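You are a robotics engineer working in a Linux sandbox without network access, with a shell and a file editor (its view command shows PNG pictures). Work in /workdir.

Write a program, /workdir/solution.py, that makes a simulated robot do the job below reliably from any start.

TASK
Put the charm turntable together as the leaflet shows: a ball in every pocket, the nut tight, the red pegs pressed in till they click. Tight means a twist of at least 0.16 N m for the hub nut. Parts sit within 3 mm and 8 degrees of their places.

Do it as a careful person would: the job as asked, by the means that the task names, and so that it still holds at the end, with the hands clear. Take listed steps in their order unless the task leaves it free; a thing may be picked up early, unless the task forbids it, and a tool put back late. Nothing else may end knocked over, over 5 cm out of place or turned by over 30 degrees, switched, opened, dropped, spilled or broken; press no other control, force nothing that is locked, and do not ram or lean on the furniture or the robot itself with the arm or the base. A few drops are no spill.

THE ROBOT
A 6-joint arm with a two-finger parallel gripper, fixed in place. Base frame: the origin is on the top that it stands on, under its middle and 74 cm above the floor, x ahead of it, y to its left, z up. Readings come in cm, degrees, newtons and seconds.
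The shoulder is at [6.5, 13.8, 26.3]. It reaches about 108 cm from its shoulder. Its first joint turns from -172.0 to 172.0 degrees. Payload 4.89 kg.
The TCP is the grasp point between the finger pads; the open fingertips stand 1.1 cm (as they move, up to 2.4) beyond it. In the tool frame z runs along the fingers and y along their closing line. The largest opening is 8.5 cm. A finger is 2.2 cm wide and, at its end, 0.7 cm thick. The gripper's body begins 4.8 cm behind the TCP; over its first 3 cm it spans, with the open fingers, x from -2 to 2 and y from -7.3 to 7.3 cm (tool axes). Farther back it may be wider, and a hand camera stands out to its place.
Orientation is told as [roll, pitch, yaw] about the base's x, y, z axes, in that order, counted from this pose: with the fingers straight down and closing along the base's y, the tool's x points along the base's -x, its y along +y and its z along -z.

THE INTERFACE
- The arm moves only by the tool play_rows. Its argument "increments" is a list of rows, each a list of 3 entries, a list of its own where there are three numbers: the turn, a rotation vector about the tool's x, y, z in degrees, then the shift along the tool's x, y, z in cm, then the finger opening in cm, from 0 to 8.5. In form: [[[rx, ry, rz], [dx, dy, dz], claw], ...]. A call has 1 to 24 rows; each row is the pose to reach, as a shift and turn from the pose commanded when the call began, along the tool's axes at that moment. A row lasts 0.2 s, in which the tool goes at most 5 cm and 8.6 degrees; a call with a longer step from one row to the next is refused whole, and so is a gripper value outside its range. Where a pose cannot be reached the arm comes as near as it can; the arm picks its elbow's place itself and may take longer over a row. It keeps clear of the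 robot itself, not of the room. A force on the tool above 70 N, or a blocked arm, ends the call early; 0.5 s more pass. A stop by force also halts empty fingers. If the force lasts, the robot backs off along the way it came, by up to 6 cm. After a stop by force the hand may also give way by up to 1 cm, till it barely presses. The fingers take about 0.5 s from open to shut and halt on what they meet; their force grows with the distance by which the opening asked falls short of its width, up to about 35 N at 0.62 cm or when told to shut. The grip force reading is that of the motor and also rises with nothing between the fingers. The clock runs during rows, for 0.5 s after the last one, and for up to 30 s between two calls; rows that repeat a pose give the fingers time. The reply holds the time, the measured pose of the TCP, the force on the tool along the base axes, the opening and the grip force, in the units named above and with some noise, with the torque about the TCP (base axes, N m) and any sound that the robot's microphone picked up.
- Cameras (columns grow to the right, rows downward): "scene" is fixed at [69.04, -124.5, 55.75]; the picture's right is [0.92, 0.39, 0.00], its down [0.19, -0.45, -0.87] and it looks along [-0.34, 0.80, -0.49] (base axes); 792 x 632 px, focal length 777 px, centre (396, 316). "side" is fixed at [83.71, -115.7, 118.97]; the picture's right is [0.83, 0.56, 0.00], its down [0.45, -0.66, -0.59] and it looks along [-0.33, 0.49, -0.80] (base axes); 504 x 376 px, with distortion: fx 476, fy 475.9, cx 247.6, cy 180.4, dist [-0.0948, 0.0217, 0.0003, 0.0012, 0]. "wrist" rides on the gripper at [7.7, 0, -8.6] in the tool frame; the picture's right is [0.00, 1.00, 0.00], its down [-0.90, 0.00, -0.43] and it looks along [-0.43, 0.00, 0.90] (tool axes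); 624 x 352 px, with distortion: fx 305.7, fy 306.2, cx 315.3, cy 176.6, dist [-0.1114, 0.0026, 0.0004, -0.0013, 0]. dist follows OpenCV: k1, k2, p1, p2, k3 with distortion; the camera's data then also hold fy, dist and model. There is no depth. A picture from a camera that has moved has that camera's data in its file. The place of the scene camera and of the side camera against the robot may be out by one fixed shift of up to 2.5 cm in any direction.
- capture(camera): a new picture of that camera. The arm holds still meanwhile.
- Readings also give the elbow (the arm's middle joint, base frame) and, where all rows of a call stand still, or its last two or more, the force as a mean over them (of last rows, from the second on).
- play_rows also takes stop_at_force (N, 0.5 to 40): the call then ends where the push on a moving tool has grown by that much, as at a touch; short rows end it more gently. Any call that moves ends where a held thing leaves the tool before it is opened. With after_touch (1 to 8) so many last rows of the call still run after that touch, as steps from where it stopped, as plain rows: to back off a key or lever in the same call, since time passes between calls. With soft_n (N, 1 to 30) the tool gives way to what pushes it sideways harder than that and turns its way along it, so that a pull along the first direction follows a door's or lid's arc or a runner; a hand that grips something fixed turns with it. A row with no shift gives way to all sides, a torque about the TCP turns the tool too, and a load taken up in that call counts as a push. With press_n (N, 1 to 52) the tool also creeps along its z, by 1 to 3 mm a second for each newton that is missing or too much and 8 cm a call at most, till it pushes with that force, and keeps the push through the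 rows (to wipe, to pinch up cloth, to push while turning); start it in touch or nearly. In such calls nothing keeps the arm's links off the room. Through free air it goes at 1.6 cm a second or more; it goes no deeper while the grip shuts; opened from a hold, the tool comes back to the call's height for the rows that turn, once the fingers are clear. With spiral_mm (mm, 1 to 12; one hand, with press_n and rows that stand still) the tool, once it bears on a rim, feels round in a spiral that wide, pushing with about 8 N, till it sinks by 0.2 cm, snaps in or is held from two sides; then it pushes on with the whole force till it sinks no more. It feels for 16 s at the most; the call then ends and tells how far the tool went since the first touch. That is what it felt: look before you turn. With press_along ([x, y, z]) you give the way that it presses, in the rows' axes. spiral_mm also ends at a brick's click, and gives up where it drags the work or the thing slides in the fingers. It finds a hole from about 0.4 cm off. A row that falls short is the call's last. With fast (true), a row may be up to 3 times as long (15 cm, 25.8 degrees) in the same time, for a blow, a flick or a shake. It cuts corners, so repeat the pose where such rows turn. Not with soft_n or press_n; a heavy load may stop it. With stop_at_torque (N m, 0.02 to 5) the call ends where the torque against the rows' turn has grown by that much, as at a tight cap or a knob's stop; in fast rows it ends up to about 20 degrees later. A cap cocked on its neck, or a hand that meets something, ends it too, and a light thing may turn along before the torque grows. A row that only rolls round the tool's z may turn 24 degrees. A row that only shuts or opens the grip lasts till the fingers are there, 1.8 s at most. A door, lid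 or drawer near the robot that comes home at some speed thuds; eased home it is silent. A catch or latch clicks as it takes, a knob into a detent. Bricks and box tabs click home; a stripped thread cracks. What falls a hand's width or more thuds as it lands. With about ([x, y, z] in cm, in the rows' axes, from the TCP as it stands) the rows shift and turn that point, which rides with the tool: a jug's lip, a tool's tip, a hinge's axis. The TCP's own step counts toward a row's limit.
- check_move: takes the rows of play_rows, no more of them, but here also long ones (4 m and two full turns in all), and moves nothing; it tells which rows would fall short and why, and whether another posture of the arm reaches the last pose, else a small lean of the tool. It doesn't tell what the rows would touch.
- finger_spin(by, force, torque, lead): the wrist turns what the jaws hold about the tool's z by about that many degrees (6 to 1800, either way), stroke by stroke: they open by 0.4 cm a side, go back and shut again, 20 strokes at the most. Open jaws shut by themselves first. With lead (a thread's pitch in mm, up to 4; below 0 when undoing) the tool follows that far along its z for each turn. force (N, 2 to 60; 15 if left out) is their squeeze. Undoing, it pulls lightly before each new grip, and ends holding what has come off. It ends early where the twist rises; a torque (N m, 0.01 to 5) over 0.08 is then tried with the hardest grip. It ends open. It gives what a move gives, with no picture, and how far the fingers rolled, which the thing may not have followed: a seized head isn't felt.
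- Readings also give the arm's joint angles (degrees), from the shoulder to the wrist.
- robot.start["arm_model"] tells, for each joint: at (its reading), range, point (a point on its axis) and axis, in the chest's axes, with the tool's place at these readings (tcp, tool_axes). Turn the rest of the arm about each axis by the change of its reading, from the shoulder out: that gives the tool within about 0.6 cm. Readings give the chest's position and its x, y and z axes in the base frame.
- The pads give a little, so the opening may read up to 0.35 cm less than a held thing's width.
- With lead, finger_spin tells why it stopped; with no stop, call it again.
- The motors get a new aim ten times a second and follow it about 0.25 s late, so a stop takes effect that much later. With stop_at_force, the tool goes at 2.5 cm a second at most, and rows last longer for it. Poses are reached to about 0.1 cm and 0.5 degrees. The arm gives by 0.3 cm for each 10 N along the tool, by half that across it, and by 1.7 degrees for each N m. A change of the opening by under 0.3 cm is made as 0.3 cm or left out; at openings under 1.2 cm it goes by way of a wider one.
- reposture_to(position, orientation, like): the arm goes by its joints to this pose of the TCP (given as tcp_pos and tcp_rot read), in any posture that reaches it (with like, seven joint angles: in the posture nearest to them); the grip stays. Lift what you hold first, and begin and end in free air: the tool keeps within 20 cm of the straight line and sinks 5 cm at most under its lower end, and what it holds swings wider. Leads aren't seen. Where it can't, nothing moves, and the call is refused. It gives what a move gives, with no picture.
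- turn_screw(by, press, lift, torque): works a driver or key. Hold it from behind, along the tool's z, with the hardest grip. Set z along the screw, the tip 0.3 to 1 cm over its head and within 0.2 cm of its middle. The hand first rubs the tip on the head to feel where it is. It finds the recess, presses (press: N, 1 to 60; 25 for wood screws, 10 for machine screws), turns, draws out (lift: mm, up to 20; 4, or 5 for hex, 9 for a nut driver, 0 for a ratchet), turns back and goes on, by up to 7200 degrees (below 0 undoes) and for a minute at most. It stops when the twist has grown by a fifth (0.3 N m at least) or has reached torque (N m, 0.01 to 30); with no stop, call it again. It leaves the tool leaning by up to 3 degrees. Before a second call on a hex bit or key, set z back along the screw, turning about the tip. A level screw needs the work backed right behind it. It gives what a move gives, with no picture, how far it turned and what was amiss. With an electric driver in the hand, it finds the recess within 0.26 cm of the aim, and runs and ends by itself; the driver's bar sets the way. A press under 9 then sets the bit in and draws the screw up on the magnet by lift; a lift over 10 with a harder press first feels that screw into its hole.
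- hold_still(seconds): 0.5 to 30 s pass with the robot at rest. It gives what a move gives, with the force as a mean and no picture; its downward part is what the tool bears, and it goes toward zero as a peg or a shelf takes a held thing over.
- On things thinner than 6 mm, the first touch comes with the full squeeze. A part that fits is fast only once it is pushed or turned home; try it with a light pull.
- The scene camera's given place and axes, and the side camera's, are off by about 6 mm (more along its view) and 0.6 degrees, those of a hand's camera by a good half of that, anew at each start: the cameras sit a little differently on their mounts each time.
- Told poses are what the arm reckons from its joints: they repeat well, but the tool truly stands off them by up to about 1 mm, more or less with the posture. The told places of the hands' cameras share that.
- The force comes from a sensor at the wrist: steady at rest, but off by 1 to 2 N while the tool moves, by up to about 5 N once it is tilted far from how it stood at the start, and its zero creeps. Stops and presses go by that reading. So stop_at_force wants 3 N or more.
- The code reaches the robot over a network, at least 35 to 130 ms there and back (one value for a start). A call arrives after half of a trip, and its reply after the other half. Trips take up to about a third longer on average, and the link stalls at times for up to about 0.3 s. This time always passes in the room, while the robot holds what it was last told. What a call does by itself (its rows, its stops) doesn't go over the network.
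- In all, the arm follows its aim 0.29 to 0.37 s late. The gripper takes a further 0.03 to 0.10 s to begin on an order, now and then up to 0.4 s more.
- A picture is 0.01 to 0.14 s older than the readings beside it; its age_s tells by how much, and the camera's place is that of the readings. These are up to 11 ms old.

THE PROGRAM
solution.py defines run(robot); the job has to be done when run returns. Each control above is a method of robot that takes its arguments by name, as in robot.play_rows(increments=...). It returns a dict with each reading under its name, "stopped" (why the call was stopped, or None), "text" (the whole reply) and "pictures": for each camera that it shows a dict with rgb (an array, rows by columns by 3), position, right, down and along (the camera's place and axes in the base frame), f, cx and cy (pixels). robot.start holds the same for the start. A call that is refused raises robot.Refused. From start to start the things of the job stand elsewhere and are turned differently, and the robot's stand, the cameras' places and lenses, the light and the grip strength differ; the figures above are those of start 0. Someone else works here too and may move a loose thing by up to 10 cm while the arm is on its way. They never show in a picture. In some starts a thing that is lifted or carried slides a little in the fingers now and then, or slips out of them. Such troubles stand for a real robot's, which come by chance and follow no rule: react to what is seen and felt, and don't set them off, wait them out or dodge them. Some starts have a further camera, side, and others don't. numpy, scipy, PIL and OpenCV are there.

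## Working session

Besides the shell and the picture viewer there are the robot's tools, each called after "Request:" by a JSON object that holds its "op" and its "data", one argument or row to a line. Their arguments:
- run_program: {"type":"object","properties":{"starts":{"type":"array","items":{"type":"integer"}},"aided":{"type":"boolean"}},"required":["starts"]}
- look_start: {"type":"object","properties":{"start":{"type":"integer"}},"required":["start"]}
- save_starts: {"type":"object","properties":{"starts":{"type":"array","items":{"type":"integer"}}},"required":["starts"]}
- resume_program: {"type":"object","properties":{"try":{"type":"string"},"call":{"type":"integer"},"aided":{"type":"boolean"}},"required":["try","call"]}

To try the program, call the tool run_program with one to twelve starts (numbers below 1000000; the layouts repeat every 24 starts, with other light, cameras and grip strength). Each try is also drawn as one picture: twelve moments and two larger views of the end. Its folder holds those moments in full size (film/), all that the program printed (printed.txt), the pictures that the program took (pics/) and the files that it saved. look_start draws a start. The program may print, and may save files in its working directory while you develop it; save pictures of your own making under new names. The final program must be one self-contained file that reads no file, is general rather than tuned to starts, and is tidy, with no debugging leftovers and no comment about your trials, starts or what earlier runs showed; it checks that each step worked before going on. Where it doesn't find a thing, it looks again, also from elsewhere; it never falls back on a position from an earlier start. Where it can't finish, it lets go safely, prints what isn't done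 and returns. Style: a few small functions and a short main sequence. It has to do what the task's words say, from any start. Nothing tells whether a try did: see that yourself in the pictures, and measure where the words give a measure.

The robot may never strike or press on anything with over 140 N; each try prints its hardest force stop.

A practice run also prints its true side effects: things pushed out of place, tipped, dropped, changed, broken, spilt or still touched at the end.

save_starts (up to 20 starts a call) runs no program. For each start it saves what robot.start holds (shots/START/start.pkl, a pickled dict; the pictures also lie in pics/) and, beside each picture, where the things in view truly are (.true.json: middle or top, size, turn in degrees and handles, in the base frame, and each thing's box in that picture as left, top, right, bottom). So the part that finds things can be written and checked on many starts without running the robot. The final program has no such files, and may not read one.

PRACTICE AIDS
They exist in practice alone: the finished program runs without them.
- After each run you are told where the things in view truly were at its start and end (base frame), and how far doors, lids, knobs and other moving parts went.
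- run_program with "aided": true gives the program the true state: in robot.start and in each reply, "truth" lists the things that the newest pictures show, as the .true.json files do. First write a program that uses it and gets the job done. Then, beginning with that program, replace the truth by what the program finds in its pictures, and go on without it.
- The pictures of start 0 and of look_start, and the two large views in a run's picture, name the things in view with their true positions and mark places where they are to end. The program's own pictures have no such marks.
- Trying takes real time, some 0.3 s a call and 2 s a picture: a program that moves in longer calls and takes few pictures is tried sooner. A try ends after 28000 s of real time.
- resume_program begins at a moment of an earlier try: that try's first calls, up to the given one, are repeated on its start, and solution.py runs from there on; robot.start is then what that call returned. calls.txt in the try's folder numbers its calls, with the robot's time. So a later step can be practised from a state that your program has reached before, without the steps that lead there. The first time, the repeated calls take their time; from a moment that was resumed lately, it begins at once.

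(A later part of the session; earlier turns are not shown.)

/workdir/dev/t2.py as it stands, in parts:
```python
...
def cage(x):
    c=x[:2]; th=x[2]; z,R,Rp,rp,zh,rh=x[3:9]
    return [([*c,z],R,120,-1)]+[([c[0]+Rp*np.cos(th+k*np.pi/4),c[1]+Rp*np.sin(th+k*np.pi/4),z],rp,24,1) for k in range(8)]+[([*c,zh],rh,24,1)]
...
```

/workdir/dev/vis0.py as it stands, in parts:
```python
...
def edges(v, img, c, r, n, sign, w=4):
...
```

Request:
{"op": "run_program", "data": {
  "starts": [11],
  "aided": true
}}

```text
start 11: the program ran to its end; ended at 3 s after 14 calls; force stops 0; side effects: none; picture: runs/012_start11/film.png
truly, at the start (base frame, cm): turntable foot middle [28.3, 40.9, 4.6], turned -136.0 degrees; race ring middle [48.9, 45.2, 1.2], turned -142.0 degrees; ball cage middle [32.5, 58.9, 0.8], turned -136.0 degrees; steel ball middle [7.8, 40.9, 1.9], turned -112.0 degrees; steel ball middle [6.3, 37.0, 1.9], turned -112.0 degrees; steel ball middle [4.7, 33.1, 1.9], turned -112.0 degrees; steel ball middle [3.2, 29.2, 1.9], turned -112.0 degrees; steel ball middle [11.7, 39.3, 1.9], turned -112.0 degrees; steel ball middle [10.2, 35.4, 1.9], turned -112.0 degrees; steel ball middle [8.6, 31.5, 1.9], turned -112.0 degrees; steel ball middle [7.1, 27.6, 1.9], turned -112.0 degrees; turntable platter middle [17.5, 16.2, 1.3], turned -126.0 degrees; brass washer middle [51.3, 58.6, 2.3], turned -162.0 degrees; hub nut middle [23.4, 52.0, 0.9], turned -113.0 degrees; charm peg middle [44.8, 79.1, 2.9], turned -162.0 degrees; charm peg middle [46.3, 74.3, 2.9], turned -162.0 degrees
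truly, at the end (base frame, cm): turntable foot middle [28.3, 40.9, 4.6], turned -136.0 degrees; race ring middle [48.9, 45.2, 1.2], turned -142.0 degrees; ball cage middle [32.5, 58.9, 0.8], turned -136.0 degrees; steel ball middle [7.8, 40.9, 1.9], turned -112.0 degrees; steel ball middle [6.3, 37.0, 1.9], turned -112.0 degrees; steel ball middle [4.7, 33.1, 1.9], turned -112.0 degrees; steel ball middle [3.2, 29.2, 1.9], turned -112.0 degrees; steel ball middle [11.7, 39.3, 1.9], turned -112.0 degrees; steel ball middle [10.2, 35.4, 1.9], turned -112.0 degrees; steel ball middle [8.6, 31.5, 1.9], turned -112.0 degrees; steel ball middle [7.1, 27.6, 1.9], turned -112.0 degrees; turntable platter middle [17.5, 16.2, 1.3], turned -126.0 degrees; brass washer middle [51.3, 58.6, 2.3], turned -162.0 degrees; hub nut middle [23.4, 52.0, 0.9], turned -113.0 degrees; charm peg middle [44.8, 79.1, 2.9], turned -162.0 degrees; charm peg middle [46.3, 74.3, 2.9], turned -162.0 degrees
0] degrees about the base axes)"
[17.5 16.2  3.3] 0 -15  "would fall short: row 1, 2, 3 (row 1: the arm would meet the robot's body; short by 0.8 cm and 1.0 degrees; no clear posture reaches the last pose from here; it does with the tool turned by [-14.0, -3.0, 4.0] degrees about the base axes)"
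[17.5 16.2  3.3] 0 -25  'every row is in reach'
[17.5 16.2  3.3] 0 -35  'every row is in reach'
[17.5 16.2  3.3] -90 -25  'every row is in reach'
[17.5 16.2  3.3] -160 -15  'would fall short: row 1, 2, 3 (row 1: joint 6 at its end (1 is at the shoulder); short by 3.4 cm and 21.0 degrees; no clear posture reaches the last pose from here; it does with the tool turned by [12.0, 8.0, -4.0] degrees about the base axes)'
[17.5 16.2  3.3] -160 -25  'would fall short: row 1, 2, 3 (row 1: joint 6 at its end (1 is at the shoulder); short by 3.8 cm and 23.0 degrees; another posture of the arm reaches the last pose)'
[41.6 88.8  4.3] 0 0 ['stopped', 'text', 'would fall short', 'truth', 'pictures'] 'would fall short: row 1, 2, 3 (row 1: joint 3 at its end (1 is at the shoulder); short by 4.2 cm and 1.0 degrees; no clear posture reaches the last pose from here; it does with the tool turned by [29.0, 8.0, 0.0] degrees about the base axes)'
[41.6 88.8  4.3] 0 8  'would fall short: row 1 (row 1: joint 3 at its end (1 is at the shoulder); short by 0.6 cm and 0.0 degrees; another posture of the arm reaches the last pose)'
[41.6 88.8  4.3] 0 14  'every row is in reach'
[14.2 27.   3.3] 0 0 ['stopped', 'text', 'would fall short', 'truth', 'pictures'] "would fall short: row 3 (row 3: the arm would meet the robot's body; short by 0.4 cm and 0.0 degrees; no clear posture reaches the last pose from here; it does with the tool turned by [-11.0, -11.0, 0.0] degrees about the base axes)"
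[14.2 27.   3.3] 90 0  "would fall short: row 3 (row 3: the arm would meet the robot's body; short by 0.4 cm and 0.0 degrees; no clear posture reaches the last pose from here; it does with the tool turned by [11.0, -11.0, 0.0] degrees about the base axes)"
[14.2 27.   3.3] 0 -10  'every row is in reach'
time: 1.9
tcp_pos: [24.98, 39.94, 25.08]
tcp_rot: [0.3, -0.1, 45.2]
contact_force: [-0.2, 0.0, 0.4]
wrist_torque: [-0.02, -0.03, -0.02]
width: 8.52
grip_force: 0.2
joint angles: [46.8, -2.6, 0.0, 122.4, 119.9, 89.7, 1.6]
elbow: [4.22, -0.9, 68.8]
joints allow a turn about the tool's z of: [170.0, -170.0]
chest position: [-0.01, 0.0, 26.32]
chest axes: [[1.0, -0.0001, 0.0], [0.0001, 1.0, 0.0], [0.0, 0.0, 1.0]]
```

```bash
cd /workdir && cat > dev/p1_vision.py <<'EOF'
"""Put the charm turntable together: ring, cage, eight balls, platter, washer, nut, four pegs.

Lengths are in cm, in the robot's base frame. A part's own frame has its origin under its
middle and z up. Parts are found by colour, then measured by fitting their edges in the
pictures of the wrist camera, which is first calibrated on the ball cage.
"""
from dataclasses import dataclass, field

import cv2
import numpy as np
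from scipy.ndimage import gaussian_filter1d, map_coordinates, maximum_filter
from scipy.optimize import least_squares
from scipy.spatial.transform import Rotation

UP = np.array([0.0, 0.0, 1.0])
FINGERS_DOWN = np.diag([-1.0, 1.0, -1.0])


class Trouble(Exception):
    """A step did not work out."""


# ---------------------------------------------------------------- geometry

def turn(rotvec):
    """Rotation matrix of a rotation vector in degrees."""
    return Rotation.from_rotvec(np.asarray(rotvec, float), degrees=True).as_matrix()


def rotvec(matrix):
    return Rotation.from_matrix(matrix).as_rotvec(degrees=True)


def radial(degrees):
    a = np.radians(degrees)
    return np.stack([np.cos(a), np.sin(a), np.zeros_like(a)], -1)


def bearing(vector):
    return np.degrees(np.arctan2(vector[1], vector[0]))


def at_height(point, z):
    return np.array([point[0], point[1], z])


def apart(a, b):
    """Distance seen from above."""
    return float(np.hypot(a[0] - b[0], a[1] - b[1]))


@dataclass
class Pose:
    pos: np.ndarray
    rot: np.ndarray = field(default_factory=lambda: np.eye(3))

    def __matmul__(self, other):
        return Pose(self.place(other.pos), self.rot @ other.rot)

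    def place(self, points):
        return self.pos + np.asarray(points) @ self.rot.T

    def inverse(self):
        return Pose(-self.rot.T @ self.pos, self.rot.T)

    def nudged(self, change):
        """Shifted by change[:3] and turned by change[3:], both along the outer axes."""
        return Pose(self.pos + change[:3], turn(change[3:]) @ self.rot)

    @property
    def tilt(self):
        return float(np.degrees(np.arccos(np.clip(self.rot[2, 2], -1, 1))))


# ---------------------------------------------------------------- the parts

@dataclass
class Edge:
    """Points along an edge of a part, with its direction and the way out of the material."""
    points: np.ndarray
    along: np.ndarray
    outward: np.ndarray
    cue: str
    shown: str

    def seen_from(self, eye):
        """Which points belong to the outline for an eye given in the part's frame."""
        sight = (eye - self.points)[:, :2]
        facing = (sight * self.outward[:, :2]).sum(1) / np.linalg.norm(sight, axis=1)
        return {"all": facing < 2, "back": facing < 0, "front": facing > 0.2,
                "side": np.abs(facing) < 0.05}[self.shown]


def rim(radius, z, count, cue, shown="all", middle=(0, 0, 0), hole=False):
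    out = radial(np.arange(count) * 360 / count)
    return Edge(middle + radius * out + z * UP, np.cross(UP, out), -out if hole else out, cue, shown)


def flanks(radius, heights, cue):
    out = np.tile(radial(np.arange(0, 360, 5.0)), (len(heights), 1))
    points = radius * out + np.repeat(heights, 72)[:, None] * UP
    return Edge(points, np.tile(UP, (len(out), 1)), out, cue, "side")


@dataclass
class Part:
    name: str
    edges: list
    rest: float           # height of its underside where it lies ready
    blob: tuple           # cue, height above the underside, zones (inner radius, outer radius, weight)
    contrast: float       # least blob score worth a closer look
    width: float = 0.0    # between the fingers
    grip: float = 0.0     # height of the fingertips above its underside
    holes: np.ndarray = None


POCKETS = 4.4 * radial(np.arange(8) * 45.0) + 0.7 * UP
SOCKETS = 5.6 * radial(np.arange(4) * 90.0) + 0.8 * UP

FOOT = Part("foot", [rim(7.5, 1.0, 120, "blue"), rim(6.18, 2.6, 60, "light", "front")],
            0.0, ("blue", 2.0, [(0, 6.5, 1), (8.5, 11, -1)]), 0.2)
RING = Part("race ring", [rim(5.7, 0.5, 90, "any"), rim(3.1, 0.5, 60, "any", hole=True)],
            0.9, ("grey", 0.5, [(3.4, 5.4, 1), (0, 2.8, -0.5), (6.0, 7.0, -0.5)]), 0.04, 4.4, 0.12)
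CAGE = Part("ball cage", [rim(5.8, 0.7, 120, "yellow", "back"), rim(5.8, 0.0, 90, "yellow", "front")]
            + [rim(0.86, 0, 24, "yellow", "back", p, hole=True) for p in POCKETS],
            0.0, ("yellow", 0.7, [(0, 5.5, 1), (6.2, 7.5, -1)]), 0.12, 3.2, 0.85, POCKETS)
BALL = Part("ball", [], 1.1, ("steel", 0.9, [(0, 0.6, 1), (0.95, 1.4, -1)]), 0.1, 1.6, 0.45)
PLATTER = Part("platter", [rim(7.8, 0.8, 120, "light", "back"), rim(7.8, 0.8, 120, "white", "front")]
               + [rim(0.33, 0, 12, "light", "all", p, hole=True) for p in SOCKETS],
               0.0, ("white", 0.8, [(0, 7.3, 1), (8.3, 9.5, -1)]), 0.25, 3.9, 1.0, SOCKETS)
WASHER = Part("washer", [rim(1.4, 0.4, 48, "yellow", "back"), rim(1.4, 0.0, 48, "yellow", "front"),
                         rim(0.75, 0.4, 32, "yellow", "back", hole=True)],
              2.1, ("yellow", 0.4, [(0.85, 1.3, 1), (0, 0.55, -0.4), (1.6, 2.1, -0.6)]), 0.06, 2.8, -0.1)
NUT = Part("hub nut", [rim(0.44, 1.7, 32, "light", hole=True), rim(1.46, 1.7, 60, "any", "back")],
           0.0, ("black", 1.2, [(0, 1.3, 1), (2.0, 2.8, -1)]), 0.25, 3.0, 0.4)
PEG = Part("peg", [rim(0.7, 2.4, 32, "red", "back"), rim(0.7, 0.6, 32, "red", "front"),
                   flanks(0.7, np.linspace(0.8, 2.2, 8), "red")],
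           0.8, ("red", 1.5, [(0, 0.6, 1), (1.4, 2.0, -1)]), 0.15, 1.4, 1.0)


# ---------------------------------------------------------------- pictures

def fingertip_reach(width):
    """How far the fingertips stand beyond the TCP at an opening."""
    return float(np.interp(width, [1.5, 3, 4, 5, 7, 8.5], [2.43, 2.37, 2.25, 2.09, 1.62, 1.1]))


def edge_image(rgb, cue):
    """An image that is high on the part whose edges are looked for."""
    r, g, b = np.moveaxis(rgb, -1, 0)
    if cue == "any":
        return np.stack([g / 2, r - b, g - b])
    return {"light": g, "white": b, "yellow": g - b, "blue": b - r, "red": r - g}[cue][None]


def blob_image(rgb, cue):
    """The like in ratios, which shadows do not change."""
    r, g, b = np.moveaxis(rgb + 8, -1, 0)
    blue = (b - r) / (b + r)
    if cue == "blue":
        return np.clip(blue, 0.05, 0.45)
    if cue == "yellow":
        return np.clip((g - b) / (g + b), 0.05, 0.5) - np.clip((r - g) / (r + g) - 0.15, 0, 1)
    if cue == "red":
        return np.clip((r - g) / (r + g), 0.1, 0.5)
    if cue == "white":
        return np.log(b) - 2 * np.abs(blue)
    if cue == "black":
        return -np.log(r) - 2 * np.abs(blue)
    grey = np.clip(0.05 - np.abs(blue - 0.05) - np.clip((g - b) / (g + b) - 0.25, 0, 1), -0.3, 0)
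    if cue == "grey":
        return np.maximum(grey, -0.15)
    speckle = cv2.GaussianBlur(np.abs(g - cv2.GaussianBlur(g, (0, 0), 2)), (0, 0), 1.5)
    return grey + np.minimum(speckle / cv2.GaussianBlur(g, (0, 0), 4), 0.25)


class View:
    """A picture with its camera; tool and width tell where the fingers hide it."""

    def __init__(self, picture, correction=np.zeros(6), tool=None, width=None):
        self.rgb = picture["rgb"].astype(np.float32)
        axes = np.array([picture[k] for k in ("right", "down", "along")], float).T
        self.told = Pose(np.array(picture["position"], float), turn(rotvec(axes)))
        self.focal = np.array([picture["f"], picture.get("fy", picture["f"])])
        self.centre = np.array([picture["cx"], picture["cy"]]) - 0.5
        self.dist = np.array(picture.get("dist", np.zeros(5)), float)
        self.tool = tool
        self.correct(correction)
        self.free = np.zeros(self.rgb.shape[:2], np.uint8)
        self.free[3:-3, 3:-3] = 1
        if tool is not None:
            self.hide_fingers(width)
        self.images = {}

    def correct(self, correction):
        self.camera = self.told @ Pose(correction[:3], turn(correction[3:]))

    def hide_fingers(self, width):
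        tip = fingertip_reach(width)
        boxes = [(1.15, -0.05, 0.85, 0.05, -3.9), (0.9, 0.5, 1.5, -0.1, -3.9), (2.0, -0.1, 3.3, -3.7, -5.5)]
        for side in (-1, 1):
            for half, inner, outer, near, far in boxes:
                corners = [(x, side * (width / 2 + y), tip + z)
                           for x in (-half, half) for y in (inner, outer) for z in (near, far)]
                hull = cv2.convexHull(self.project(self.tool.place(corners)).astype(np.int32))
                cv2.fillConvexPoly(self.free, hull, 0)
                cv2.polylines(self.free, [hull], True, 0, 4)

    def image(self, maker, cue):
        if (maker, cue) not in self.images:
            self.images[maker, cue] = maker(self.rgb, cue)
        return self.images[maker, cue]

    def project(self, points):
        q = (np.asarray(points) - self.camera.pos) @ self.camera.rot
        x, y = np.moveaxis(np.clip(q[..., :2] / np.maximum(q[..., 2:], 1e-3), -1.5, 1.5), -1, 0)
        k1, k2, p1, p2, k3 = self.dist
        r2 = np.minimum(x * x + y * y, 2.5)
        gain = 1 + r2 * (k1 + r2 * (k2 + r2 * k3))
        return self.centre + self.focal * np.stack([x * gain + 2 * p1 * x * y + p2 * (r2 + 2 * x * x),
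                                                    y * gain + 2 * p2 * x * y + p1 * (r2 + 2 * y * y)], -1)

    def shows(self, pixels):
        return map_coordinates(self.free, [pixels[..., 1], pixels[..., 0]], order=0) > 0

    def sample(self, image, pixels):
        return map_coordinates(image, [pixels[..., 1], pixels[..., 0]], order=1, mode="nearest")


def blobs(view, part, around, span, rest=None, count=8):
    """Places within span of a point where the picture has the part's colour pattern, best first."""
    cue, height, zones = part.blob
    rest = part.rest if rest is None else rest
    size = max(zone[1] for zone in zones)
    step = size / 14
    ticks = np.arange(-span - size, span + size, step)
    grid = at_height(around, rest + height) + np.stack([*np.meshgrid(ticks, ticks), np.zeros((len(ticks),) * 2)], -1)
    pixels = view.project(grid)
    shown = view.shows(pixels).astype(np.float32)
    flat = view.sample(view.image(blob_image, cue), pixels).astype(np.float32) * shown
    radius = np.hypot(*np.mgrid[-14:15, -14:15]) * step
    score = np.where(np.linalg.norm(grid[..., :2] - around[:2], axis=-1) < span, 0.0, -9.0)
    for inner, outer, weight in zones:
        kernel = ((radius >= inner) & (radius <= outer)).astype(np.float32)
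        share = cv2.filter2D(shown, -1, kernel / kernel.sum())
        mean = cv2.filter2D(flat, -1, kernel / kernel.sum()) / np.maximum(share, 1e-3)
        score += np.where(share > 0.55, weight * mean, -9)
    peaks = np.argwhere((score == maximum_filter(score, 15)) & (score > part.contrast))
    found = []
    for i, j in sorted(map(tuple, peaks), key=lambda peak: -score[peak])[:count]:
        near = np.s_[max(i - 3, 0):i + 4, max(j - 3, 0):j + 4]
        weights = np.clip(score[near] - 0.8 * score[i, j], 0, None)[..., None]
        found.append((score[i, j], at_height((grid[near] * weights).sum((0, 1)) / weights.sum(), rest)))
    return found


def spun(view, part, pose):
    """The pose turned about the part's axis so that its holes lie on those in the picture."""
    if part.holes is None:
        return pose
    cue, size = part.edges[-1].cue, np.linalg.norm(part.edges[-1].points[0] - part.holes[0])
    image = view.image(edge_image, cue)[0]
    ring = size * radial(np.arange(8) * 45.0)
    best = []
    for angle in np.arange(0, 360 / len(part.holes), 1.5):
        trial = pose @ Pose(np.zeros(3), turn(angle * UP))
        inside, outside = (view.project(trial.place(part.holes[:, None] + k * ring)) for k in (0.5, 1.6))
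        depth = view.sample(image, outside).mean(1) - view.sample(image, inside).mean(1)
        best.append((depth[view.shows(inside).all(1)].sum(), angle, trial))
    return max(best)[2]


def match_edges(view, part, pose, window):
    """Model points, the edge pixels found across them, the normals there, and how many were sought."""
    eye = pose.inverse().place(view.camera.pos)
    steps = np.arange(-window - 2, window + 2.1, 0.5)
    points, pixels, normals, sought = [], [], [], 0
    for edge in part.edges:
        keep = edge.seen_from(eye) & view.shows(view.project(pose.place(edge.points)))
        model = edge.points[keep]
        base = view.project(pose.place(model))
        along = view.project(pose.place(model + 0.01 * edge.along[keep])) - base
        normal = along[:, ::-1] * [1, -1] / np.linalg.norm(along, axis=1, keepdims=True)
        outward = view.project(pose.place(model + 0.01 * edge.outward[keep])) - base
        normal *= np.sign((outward * normal).sum(1, keepdims=True))
        line = base[:, None] + steps[:, None] * normal[:, None]
        profiles = [sum(view.sample(image, line + k * normal[:, None, ::-1] * [1, -1]) for k in (-1, 0, 1)) / 3
                    for image in view.image(edge_image, edge.cue)]
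        fall = -2 * gaussian_filter1d(np.array(profiles), 1.5, axis=2, order=1)
        fall = np.linalg.norm(fall, axis=0) if edge.cue == "any" else fall[0]
        peak = (fall * view.shows(line))[:, 4:-4].argmax(1) + 4
        before, top, after = (fall[np.arange(len(peak)), peak + k] for k in (-1, 0, 1))
        offset = steps[peak] + 0.25 * (before - after) / np.minimum(before - 2 * top + after, -1e-6)
        good = (top >= before) & (top >= after) & (top > 2.5)
        points.append(model[good])
        pixels.append((base + offset[:, None] * normal)[good])
        normals.append(normal[good])
        sought += len(model)
    return np.vstack(points), np.vstack(pixels), np.vstack(normals), sought


def misses(view, pose, match):
    points, pixels, normals, _ = match
    return ((view.project(pose.place(points)) - pixels) * normals).sum(1)


def softened(residuals, scale):
    """Residuals whose squares add up to a loss that outliers hardly raise."""
    return np.sign(residuals) * np.sqrt(np.log1p((residuals / scale) ** 2))


def fit(views, part, guess, slack, windows=(9, 5, 3, 2), correction=None):
    """Fit the part's edges. slack: how far its pose may be off, by axis (cm, degrees).

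    Returns the pose and the share of its edges that were found there. A camera correction,
    if given, is refined in place.
    """
    slack = np.array(slack if correction is None else [*slack, 0.5, 0.5, 0.5, 0.6, 0.6, 0.6], float)
    x = np.zeros(6) if correction is None else np.r_[np.zeros(6), correction / slack[6:]]

    def pose_of(x):
        if correction is not None:
            correction[:] = x[6:] * slack[6:]
            for view in views:
                view.correct(correction)
        return guess.nudged(x[:6] * slack[:6])

    def errors(x):
        pose = pose_of(x)
        return np.concatenate([misses(view, pose, match) for view, match in zip(views, matches)])

    for window in windows:
        matches = [match_edges(view, part, pose_of(x), window) for view in views]
        x = least_squares(lambda x: np.r_[softened(errors(x), window / 4), x], x, max_nfev=12).x
    sought = sum(match[3] for match in matches)
    return pose_of(x), (np.abs(errors(x)) < 0.9).sum() / max(sought, 25)


LYING = (1.0, 1.0, 0.3, 0.3, 0.3, 5.0)


def sightings(view, part, around, span, rest=None):
    """Poses at which the picture shows the part, best first."""
    found = []
    for score, pos in blobs(view, part, around, span, rest, count=12 if part is BALL else 5):
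        if not part.edges:
            found.append((score, Pose(pos)))
            continue
        pose, share = fit([view], part, Pose(pos), LYING, (9, 5))
        pose, share = fit([view], part, spun(view, part, pose), LYING, (5, 3, 2))
        if share > 0.55:
            found.append((share, pose))
    return [pose for _, pose in sorted(found, key=lambda item: -item[0])]
EOF
cat > dev/t3.py <<'EOF'
import sys; sys.path.insert(0,'dev')
from p1_vision import *; import pickle, json, glob, time
NAMES={'turntable foot':FOOT,'race ring':RING,'ball cage':CAGE,'steel ball':BALL,'turntable platter':PLATTER,'brass washer':WASHER,'hub nut':NUT,'charm peg':PEG}
def truth(s):
    th={}
    for f in glob.glob(f'shots/{s}/pics/*.true.json'):
        for t in json.load(open(f))['things']: th.setdefault(t['name'],set()).add((*t['centre'],t['yaw']))
    P=sorted(th['charm peg']); 
    if len(P)==2:
        w=np.array(list(th['brass washer'])[0]); a,b=sorted(map(np.array,P),key=lambda p:apart(p,w))
        th['charm peg']|={tuple(2*a-b),tuple(3*a-2*b)}
    return {k:[np.array(p) for p in v] for k,v in th.items()}
if __name__=='__main__':
  for s in range(40):
    d=pickle.load(open(f'shots/{s}/start.pkl','rb')); T=truth(s); f=T['turntable foot'][0]; o=''
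    for cam in ('scene','side'):
        v=View(d['pictures'][cam])
        B=blobs(v,FOOT,np.zeros(3),95)
        o+=f' {cam}: '+' '.join(f'{sc:.2f}/{apart(p,f):.1f}' for sc,p in B[:3])
    print(s,o,end=' |' if s%2==0 else '\n')
EOF
python3 dev/t3.py
```

```text
0  scene: 0.28/0.5 side: 0.30/2.3 |1  scene:  side: 0.27/1.2
2  scene: 0.29/1.9 side: 0.31/0.3 |3  scene: 0.28/1.9 side: 0.29/0.6
4  scene: 0.25/1.6 side: 0.28/1.0 |5  scene: 0.29/1.2 side: 0.31/0.6
6  scene: 0.28/3.1 side: 0.30/1.4 |7  scene: 0.21/0.8 side: 0.26/1.0
8  scene: 0.25/1.5 side: 0.31/0.3 |9  scene: 0.22/1.3 side: 0.33/1.3
10  scene: 0.25/2.6 side: 0.27/0.4 |11  scene: 0.31/1.2 side: 0.31/1.6
12  scene: 0.37/1.1 side: 0.34/0.5 |13  scene: 0.27/1.3 side: 0.22/1.2
14  scene: 0.29/1.5 side: 0.31/0.8 |15  scene: 0.29/2.7 side: 0.27/1.8
16  scene: 0.28/2.9 side: 0.28/1.8 |17  scene: 0.24/2.3 side: 0.30/0.7
18  scene: 0.27/2.0 side: 0.31/0.7 |19  scene: 0.23/1.5 side: 0.25/0.5
20  scene: 0.24/2.9 side: 0.36/0.3 |21  scene: 0.21/1.6 side: 0.29/0.3
22  scene: 0.32/0.7 side: 0.33/1.2 |23  scene: 0.25/0.7 side: 0.37/0.6 0.21/103.0
24  scene: 0.27/2.1 side: 0.31/0.8 |25  scene: 0.28/0.4 side: 
26  scene: 0.31/1.6 side: 0.29/1.2 |27  scene: 0.29/1.5 side: 0.24/1.6
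28  scene: 0.27/1.8 side: 0.27/0.9 |29  scene: 0.20/0.5 side: 0.28/0.7
30  scene: 0.29/1.1 side: 0.31/0.5 |31  scene: 0.25/1.9 side: 0.29/1.1
32  scene: 0.29/1.4 side: 0.28/0.9 |33  scene: 0.24/1.6 side: 0.31/2.2
34  scene: 0.29/2.3 side: 0.30/0.7 |35  scene: 0.25/3.1 side: 0.27/0.8
36  scene:  side: 0.27/1.2 |37  scene: 0.25/0.6 side: 0.27/0.2
38  scene: 0.23/0.6 side: 0.29/0.2 |39  scene: 0.23/2.5 side: 0.34/1.1
```

```bash
cd /workdir; ls; ls dev runs; cat dev/p1_vision.py
```

```text
dev
pics
runs
shots
solution.py
start0
dev:
base0.py
mont.py
p1_vision.py
t1.py
t2.py
t3.py
vis0.py

runs:
003_start0
004_start0
005_start3
006_start3
007_start3
008_start3
009_start3
010_start3
011_start3
012_start11
"""Put the charm turntable together: ring, cage, eight balls, platter, washer, nut, four pegs.

Lengths are in cm, in the robot's base frame. A part's own frame has its origin under its
middle and z up. Parts are found by colour, then measured by fitting their edges in the
pictures of the wrist camera, which is first calibrated on the ball cage.
"""
from dataclasses import dataclass, field

import cv2
import numpy as np
from scipy.ndimage import gaussian_filter1d, map_coordinates, maximum_filter
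from scipy.optimize import least_squares
from scipy.spatial.transform import Rotation

UP = np.array([0.0, 0.0, 1.0])
FINGERS_DOWN = np.diag([-1.0, 1.0, -1.0])


class Trouble(Exception):
    """A step did not work out."""


# ---------------------------------------------------------------- geometry

def turn(rotvec):
    """Rotation matrix of a rotation vector in degrees."""
    return Rotation.from_rotvec(np.asarray(rotvec, float), degrees=True).as_matrix()


def rotvec(matrix):
    return Rotation.from_matrix(matrix).as_rotvec(degrees=True)


def radial(degrees):
    a = np.radians(degrees)
    return np.stack([np.cos(a), np.sin(a), np.zeros_like(a)], -1)


def bearing(vector):
    return np.degrees(np.arctan2(vector[1], vector[0]))


def at_height(point, z):
    return np.array([point[0], point[1], z])


def apart(a, b):
    """Distance seen from above."""
    return float(np.hypot(a[0] - b[0], a[1] - b[1]))


@dataclass
class Pose:
    pos: np.ndarray
    rot: np.ndarray = field(default_factory=lambda: np.eye(3))

    def __matmul__(self, other):
        return Pose(self.place(other.pos), self.rot @ other.rot)

    def place(self, points):
        return self.pos + np.asarray(points) @ self.rot.T

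    def inverse(self):
        return Pose(-self.rot.T @ self.pos, self.rot.T)

    def nudged(self, change):
        """Shifted by change[:3] and turned by change[3:], both along the outer axes."""
        return Pose(self.pos + change[:3], turn(change[3:]) @ self.rot)

    @property
    def tilt(self):
        return float(np.degrees(np.arccos(np.clip(self.rot[2, 2], -1, 1))))


# ---------------------------------------------------------------- the parts

@dataclass
class Edge:
    """Points along an edge of a part, with its direction and the way out of the material."""
    points: np.ndarray
    along: np.ndarray
    outward: np.ndarray
    cue: str
    shown: str

    def seen_from(self, eye):
        """Which points belong to the outline for an eye given in the part's frame."""
        sight = (eye - self.points)[:, :2]
        facing = (sight * self.outward[:, :2]).sum(1) / np.linalg.norm(sight, axis=1)
        return {"all": facing < 2, "back": facing < 0, "front": facing > 0.2,
                "side": np.abs(facing) < 0.05}[self.shown]


def rim(radius, z, count, cue, shown="all", middle=(0, 0, 0), hole=False):
    out = radial(np.arange(count) * 360 / count)
    return Edge(middle + radius * out + z * UP, np.cross(UP, out), -out if hole else out, cue, shown)


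def flanks(radius, heights, cue):
    out = np.tile(radial(np.arange(0, 360, 5.0)), (len(heights), 1))
    points = radius * out + np.repeat(heights, 72)[:, None] * UP
    return Edge(points, np.tile(UP, (len(out), 1)), out, cue, "side")


@dataclass
class Part:
    name: str
    edges: list
    rest: float           # height of its underside where it lies ready
    blob: tuple           # cue, height above the underside, zones (inner radius, outer radius, weight)
    contrast: float       # least blob score worth a closer look
    width: float = 0.0    # between the fingers
    grip: float = 0.0     # height of the fingertips above its underside
    holes: np.ndarray = None


POCKETS = 4.4 * radial(np.arange(8) * 45.0) + 0.7 * UP
SOCKETS = 5.6 * radial(np.arange(4) * 90.0) + 0.8 * UP

FOOT = Part("foot", [rim(7.5, 1.0, 120, "blue"), rim(6.18, 2.6, 60, "light", "front")],
            0.0, ("blue", 2.0, [(0, 6.5, 1), (8.5, 11, -1)]), 0.2)
RING = Part("race ring", [rim(5.7, 0.5, 90, "any"), rim(3.1, 0.5, 60, "any", hole=True)],
            0.9, ("grey", 0.5, [(3.4, 5.4, 1), (0, 2.8, -0.5), (6.0, 7.0, -0.5)]), 0.04, 4.4, 0.12)
CAGE = Part("ball cage", [rim(5.8, 0.7, 120, "yellow", "back"), rim(5.8, 0.0, 90, "yellow", "front")]
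            + [rim(0.86, 0, 24, "yellow", "back", p, hole=True) for p in POCKETS],
            0.0, ("yellow", 0.7, [(0, 5.5, 1), (6.2, 7.5, -1)]), 0.12, 3.2, 0.85, POCKETS)
BALL = Part("ball", [], 1.1, ("steel", 0.9, [(0, 0.6, 1), (0.95, 1.4, -1)]), 0.1, 1.6, 0.45)
PLATTER = Part("platter", [rim(7.8, 0.8, 120, "light", "back"), rim(7.8, 0.8, 120, "white", "front")]
               + [rim(0.33, 0, 12, "light", "all", p, hole=True) for p in SOCKETS],
               0.0, ("white", 0.8, [(0, 7.3, 1), (8.3, 9.5, -1)]), 0.25, 3.9, 1.0, SOCKETS)
WASHER = Part("washer", [rim(1.4, 0.4, 48, "yellow", "back"), rim(1.4, 0.0, 48, "yellow", "front"),
                         rim(0.75, 0.4, 32, "yellow", "back", hole=True)],
              2.1, ("yellow", 0.4, [(0.85, 1.3, 1), (0, 0.55, -0.4), (1.6, 2.1, -0.6)]), 0.06, 2.8, -0.1)
NUT = Part("hub nut", [rim(0.44, 1.7, 32, "light", hole=True), rim(1.46, 1.7, 60, "any", "back")],
           0.0, ("black", 1.2, [(0, 1.3, 1), (2.0, 2.8, -1)]), 0.25, 3.0, 0.4)
PEG = Part("peg", [rim(0.7, 2.4, 32, "red", "back"), rim(0.7, 0.6, 32, "red", "front"),
                   flanks(0.7, np.linspace(0.8, 2.2, 8), "red")],
           0.8, ("red", 1.5, [(0, 0.6, 1), (1.4, 2.0, -1)]), 0.15, 1.4, 1.0)


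# ---------------------------------------------------------------- pictures

def fingertip_reach(width):
    """How far the fingertips stand beyond the TCP at an opening."""
    return float(np.interp(width, [1.5, 3, 4, 5, 7, 8.5], [2.43, 2.37, 2.25, 2.09, 1.62, 1.1]))


def edge_image(rgb, cue):
    """An image that is high on the part whose edges are looked for."""
    r, g, b = np.moveaxis(rgb, -1, 0)
    if cue == "any":
        return np.stack([g / 2, r - b, g - b])
    return {"light": g, "white": b, "yellow": g - b, "blue": b - r, "red": r - g}[cue][None]


def blob_image(rgb, cue):
    """The like in ratios, which shadows do not change."""
    r, g, b = np.moveaxis(rgb + 8, -1, 0)
    blue = (b - r) / (b + r)
    if cue == "blue":
        return np.clip(blue, 0.05, 0.45)
    if cue == "yellow":
        return np.clip((g - b) / (g + b), 0.05, 0.5) - np.clip((r - g) / (r + g) - 0.15, 0, 1)
    if cue == "red":
        return np.clip((r - g) / (r + g), 0.1, 0.5)
    if cue == "white":
        return np.log(b) - 2 * np.abs(blue)
    if cue == "black":
        return -np.log(r) - 2 * np.abs(blue)
    grey = np.clip(0.05 - np.abs(blue - 0.05) - np.clip((g - b) / (g + b) - 0.25, 0, 1), -0.3, 0)
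    if cue == "grey":
        return np.maximum(grey, -0.15)
    speckle = cv2.GaussianBlur(np.abs(g - cv2.GaussianBlur(g, (0, 0), 2)), (0, 0), 1.5)
    return grey + np.minimum(speckle / cv2.GaussianBlur(g, (0, 0), 4), 0.25)


class View:
    """A picture with its camera; tool and width tell where the fingers hide it."""

    def __init__(self, picture, correction=np.zeros(6), tool=None, width=None):
        self.rgb = picture["rgb"].astype(np.float32)
        axes = np.array([picture[k] for k in ("right", "down", "along")], float).T
        self.told = Pose(np.array(picture["position"], float), turn(rotvec(axes)))
        self.focal = np.array([picture["f"], picture.get("fy", picture["f"])])
        self.centre = np.array([picture["cx"], picture["cy"]]) - 0.5
        self.dist = np.array(picture.get("dist", np.zeros(5)), float)
        self.tool = tool
        self.correct(correction)
        self.free = np.zeros(self.rgb.shape[:2], np.uint8)
        self.free[3:-3, 3:-3] = 1
        if tool is not None:
            self.hide_fingers(width)
        self.images = {}

    def correct(self, correction):
        self.camera = self.told @ Pose(correction[:3], turn(correction[3:]))

    def hide_fingers(self, width):
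        tip = fingertip_reach(width)
        boxes = [(1.15, -0.05, 0.85, 0.05, -3.9), (0.9, 0.5, 1.5, -0.1, -3.9), (2.0, -0.1, 3.3, -3.7, -5.5)]
        for side in (-1, 1):
            for half, inner, outer, near, far in boxes:
                corners = [(x, side * (width / 2 + y), tip + z)
                           for x in (-half, half) for y in (inner, outer) for z in (near, far)]
                hull = cv2.convexHull(self.project(self.tool.place(corners)).astype(np.int32))
                cv2.fillConvexPoly(self.free, hull, 0)
                cv2.polylines(self.free, [hull], True, 0, 4)

    def image(self, maker, cue):
        if (maker, cue) not in self.images:
            self.images[maker, cue] = maker(self.rgb, cue)
        return self.images[maker, cue]

    def project(self, points):
        q = (np.asarray(points) - self.camera.pos) @ self.camera.rot
        x, y = np.moveaxis(np.clip(q[..., :2] / np.maximum(q[..., 2:], 1e-3), -1.5, 1.5), -1, 0)
        k1, k2, p1, p2, k3 = self.dist
        r2 = np.minimum(x * x + y * y, 2.5)
        gain = 1 + r2 * (k1 + r2 * (k2 + r2 * k3))
        return self.centre + self.focal * np.stack([x * gain + 2 * p1 * x * y + p2 * (r2 + 2 * x * x),
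                                                    y * gain + 2 * p2 * x * y + p1 * (r2 + 2 * y * y)], -1)

    def shows(self, pixels):
        return map_coordinates(self.free, [pixels[..., 1], pixels[..., 0]], order=0) > 0

    def sample(self, image, pixels):
        return map_coordinates(image, [pixels[..., 1], pixels[..., 0]], order=1, mode="nearest")


def blobs(view, part, around, span, rest=None, count=8):
    """Places within span of a point where the picture has the part's colour pattern, best first."""
    cue, height, zones = part.blob
    rest = part.rest if rest is None else rest
    size = max(zone[1] for zone in zones)
    step = size / 14
    ticks = np.arange(-span - size, span + size, step)
    grid = at_height(around, rest + height) + np.stack([*np.meshgrid(ticks, ticks), np.zeros((len(ticks),) * 2)], -1)
    pixels = view.project(grid)
    shown = view.shows(pixels).astype(np.float32)
    flat = view.sample(view.image(blob_image, cue), pixels).astype(np.float32) * shown
    radius = np.hypot(*np.mgrid[-14:15, -14:15]) * step
    score = np.where(np.linalg.norm(grid[..., :2] - around[:2], axis=-1) < span, 0.0, -9.0)
    for inner, outer, weight in zones:
        kernel = ((radius >= inner) & (radius <= outer)).astype(np.float32)
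        share = cv2.filter2D(shown, -1, kernel / kernel.sum())
        mean = cv2.filter2D(flat, -1, kernel / kernel.sum()) / np.maximum(share, 1e-3)
        score += np.where(share > 0.55, weight * mean, -9)
    peaks = np.argwhere((score == maximum_filter(score, 15)) & (score > part.contrast))
    found = []
    for i, j in sorted(map(tuple, peaks), key=lambda peak: -score[peak])[:count]:
        near = np.s_[max(i - 3, 0):i + 4, max(j - 3, 0):j + 4]
        weights = np.clip(score[near] - 0.8 * score[i, j], 0, None)[..., None]
        found.append((score[i, j], at_height((grid[near] * weights).sum((0, 1)) / weights.sum(), rest)))
    return found


def spun(view, part, pose):
    """The pose turned about the part's axis so that its holes lie on those in the picture."""
    if part.holes is None:
        return pose
    cue, size = part.edges[-1].cue, np.linalg.norm(part.edges[-1].points[0] - part.holes[0])
    image = view.image(edge_image, cue)[0]
    ring = size * radial(np.arange(8) * 45.0)
    best = []
    for angle in np.arange(0, 360 / len(part.holes), 1.5):
        trial = pose @ Pose(np.zeros(3), turn(angle * UP))
        inside, outside = (view.project(trial.place(part.holes[:, None] + k * ring)) for k in (0.5, 1.6))
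        depth = view.sample(image, outside).mean(1) - view.sample(image, inside).mean(1)
        best.append((depth[view.shows(inside).all(1)].sum(), angle, trial))
    return max(best)[2]


def match_edges(view, part, pose, window):
    """Model points, the edge pixels found across them, the normals there, and how many were sought."""
    eye = pose.inverse().place(view.camera.pos)
    steps = np.arange(-window - 2, window + 2.1, 0.5)
    points, pixels, normals, sought = [], [], [], 0
    for edge in part.edges:
        keep = edge.seen_from(eye) & view.shows(view.project(pose.place(edge.points)))
        model = edge.points[keep]
        base = view.project(pose.place(model))
        along = view.project(pose.place(model + 0.01 * edge.along[keep])) - base
        normal = along[:, ::-1] * [1, -1] / np.linalg.norm(along, axis=1, keepdims=True)
        outward = view.project(pose.place(model + 0.01 * edge.outward[keep])) - base
        normal *= np.sign((outward * normal).sum(1, keepdims=True))
        line = base[:, None] + steps[:, None] * normal[:, None]
        profiles = [sum(view.sample(image, line + k * normal[:, None, ::-1] * [1, -1]) for k in (-1, 0, 1)) / 3
                    for image in view.image(edge_image, edge.cue)]
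        fall = -2 * gaussian_filter1d(np.array(profiles), 1.5, axis=2, order=1)
        fall = np.linalg.norm(fall, axis=0) if edge.cue == "any" else fall[0]
        peak = (fall * view.shows(line))[:, 4:-4].argmax(1) + 4
        before, top, after = (fall[np.arange(len(peak)), peak + k] for k in (-1, 0, 1))
        offset = steps[peak] + 0.25 * (before - after) / np.minimum(before - 2 * top + after, -1e-6)
        good = (top >= before) & (top >= after) & (top > 2.5)
        points.append(model[good])
        pixels.append((base + offset[:, None] * normal)[good])
        normals.append(normal[good])
        sought += len(model)
    return np.vstack(points), np.vstack(pixels), np.vstack(normals), sought


def misses(view, pose, match):
    points, pixels, normals, _ = match
    return ((view.project(pose.place(points)) - pixels) * normals).sum(1)


def softened(residuals, scale):
    """Residuals whose squares add up to a loss that outliers hardly raise."""
    return np.sign(residuals) * np.sqrt(np.log1p((residuals / scale) ** 2))


def fit(views, part, guess, slack, windows=(9, 5, 3, 2), correction=None):
    """Fit the part's edges. slack: how far its pose may be off, by axis (cm, degrees).

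    Returns the pose and the share of its edges that were found there. A camera correction,
    if given, is refined in place.
    """
    slack = np.array(slack if correction is None else [*slack, 0.5, 0.5, 0.5, 0.6, 0.6, 0.6], float)
    x = np.zeros(6) if correction is None else np.r_[np.zeros(6), correction / slack[6:]]

    def pose_of(x):
        if correction is not None:
            correction[:] = x[6:] * slack[6:]
            for view in views:
                view.correct(correction)
        return guess.nudged(x[:6] * slack[:6])

    def errors(x):
        pose = pose_of(x)
        return np.concatenate([misses(view, pose, match) for view, match in zip(views, matches)])

    for window in windows:
        matches = [match_edges(view, part, pose_of(x), window) for view in views]
        x = least_squares(lambda x: np.r_[softened(errors(x), window / 4), x], x, max_nfev=12).x
    sought = sum(match[3] for match in matches)
    return pose_of(x), (np.abs(errors(x)) < 0.9).sum() / max(sought, 25)


LYING = (1.0, 1.0, 0.3, 0.3, 0.3, 5.0)


def sightings(view, part, around, span, rest=None):
    """Poses at which the picture shows the part, best first."""
    found = []
    for score, pos in blobs(view, part, around, span, rest, count=12 if part is BALL else 5):
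        if not part.edges:
            found.append((score, Pose(pos)))
            continue
        pose, share = fit([view], part, Pose(pos), LYING, (9, 5))
        pose, share = fit([view], part, spun(view, part, pose), LYING, (5, 3, 2))
        if share > 0.55:
            found.append((share, pose))
    return [pose for _, pose in sorted(found, key=lambda item: -item[0])]
```

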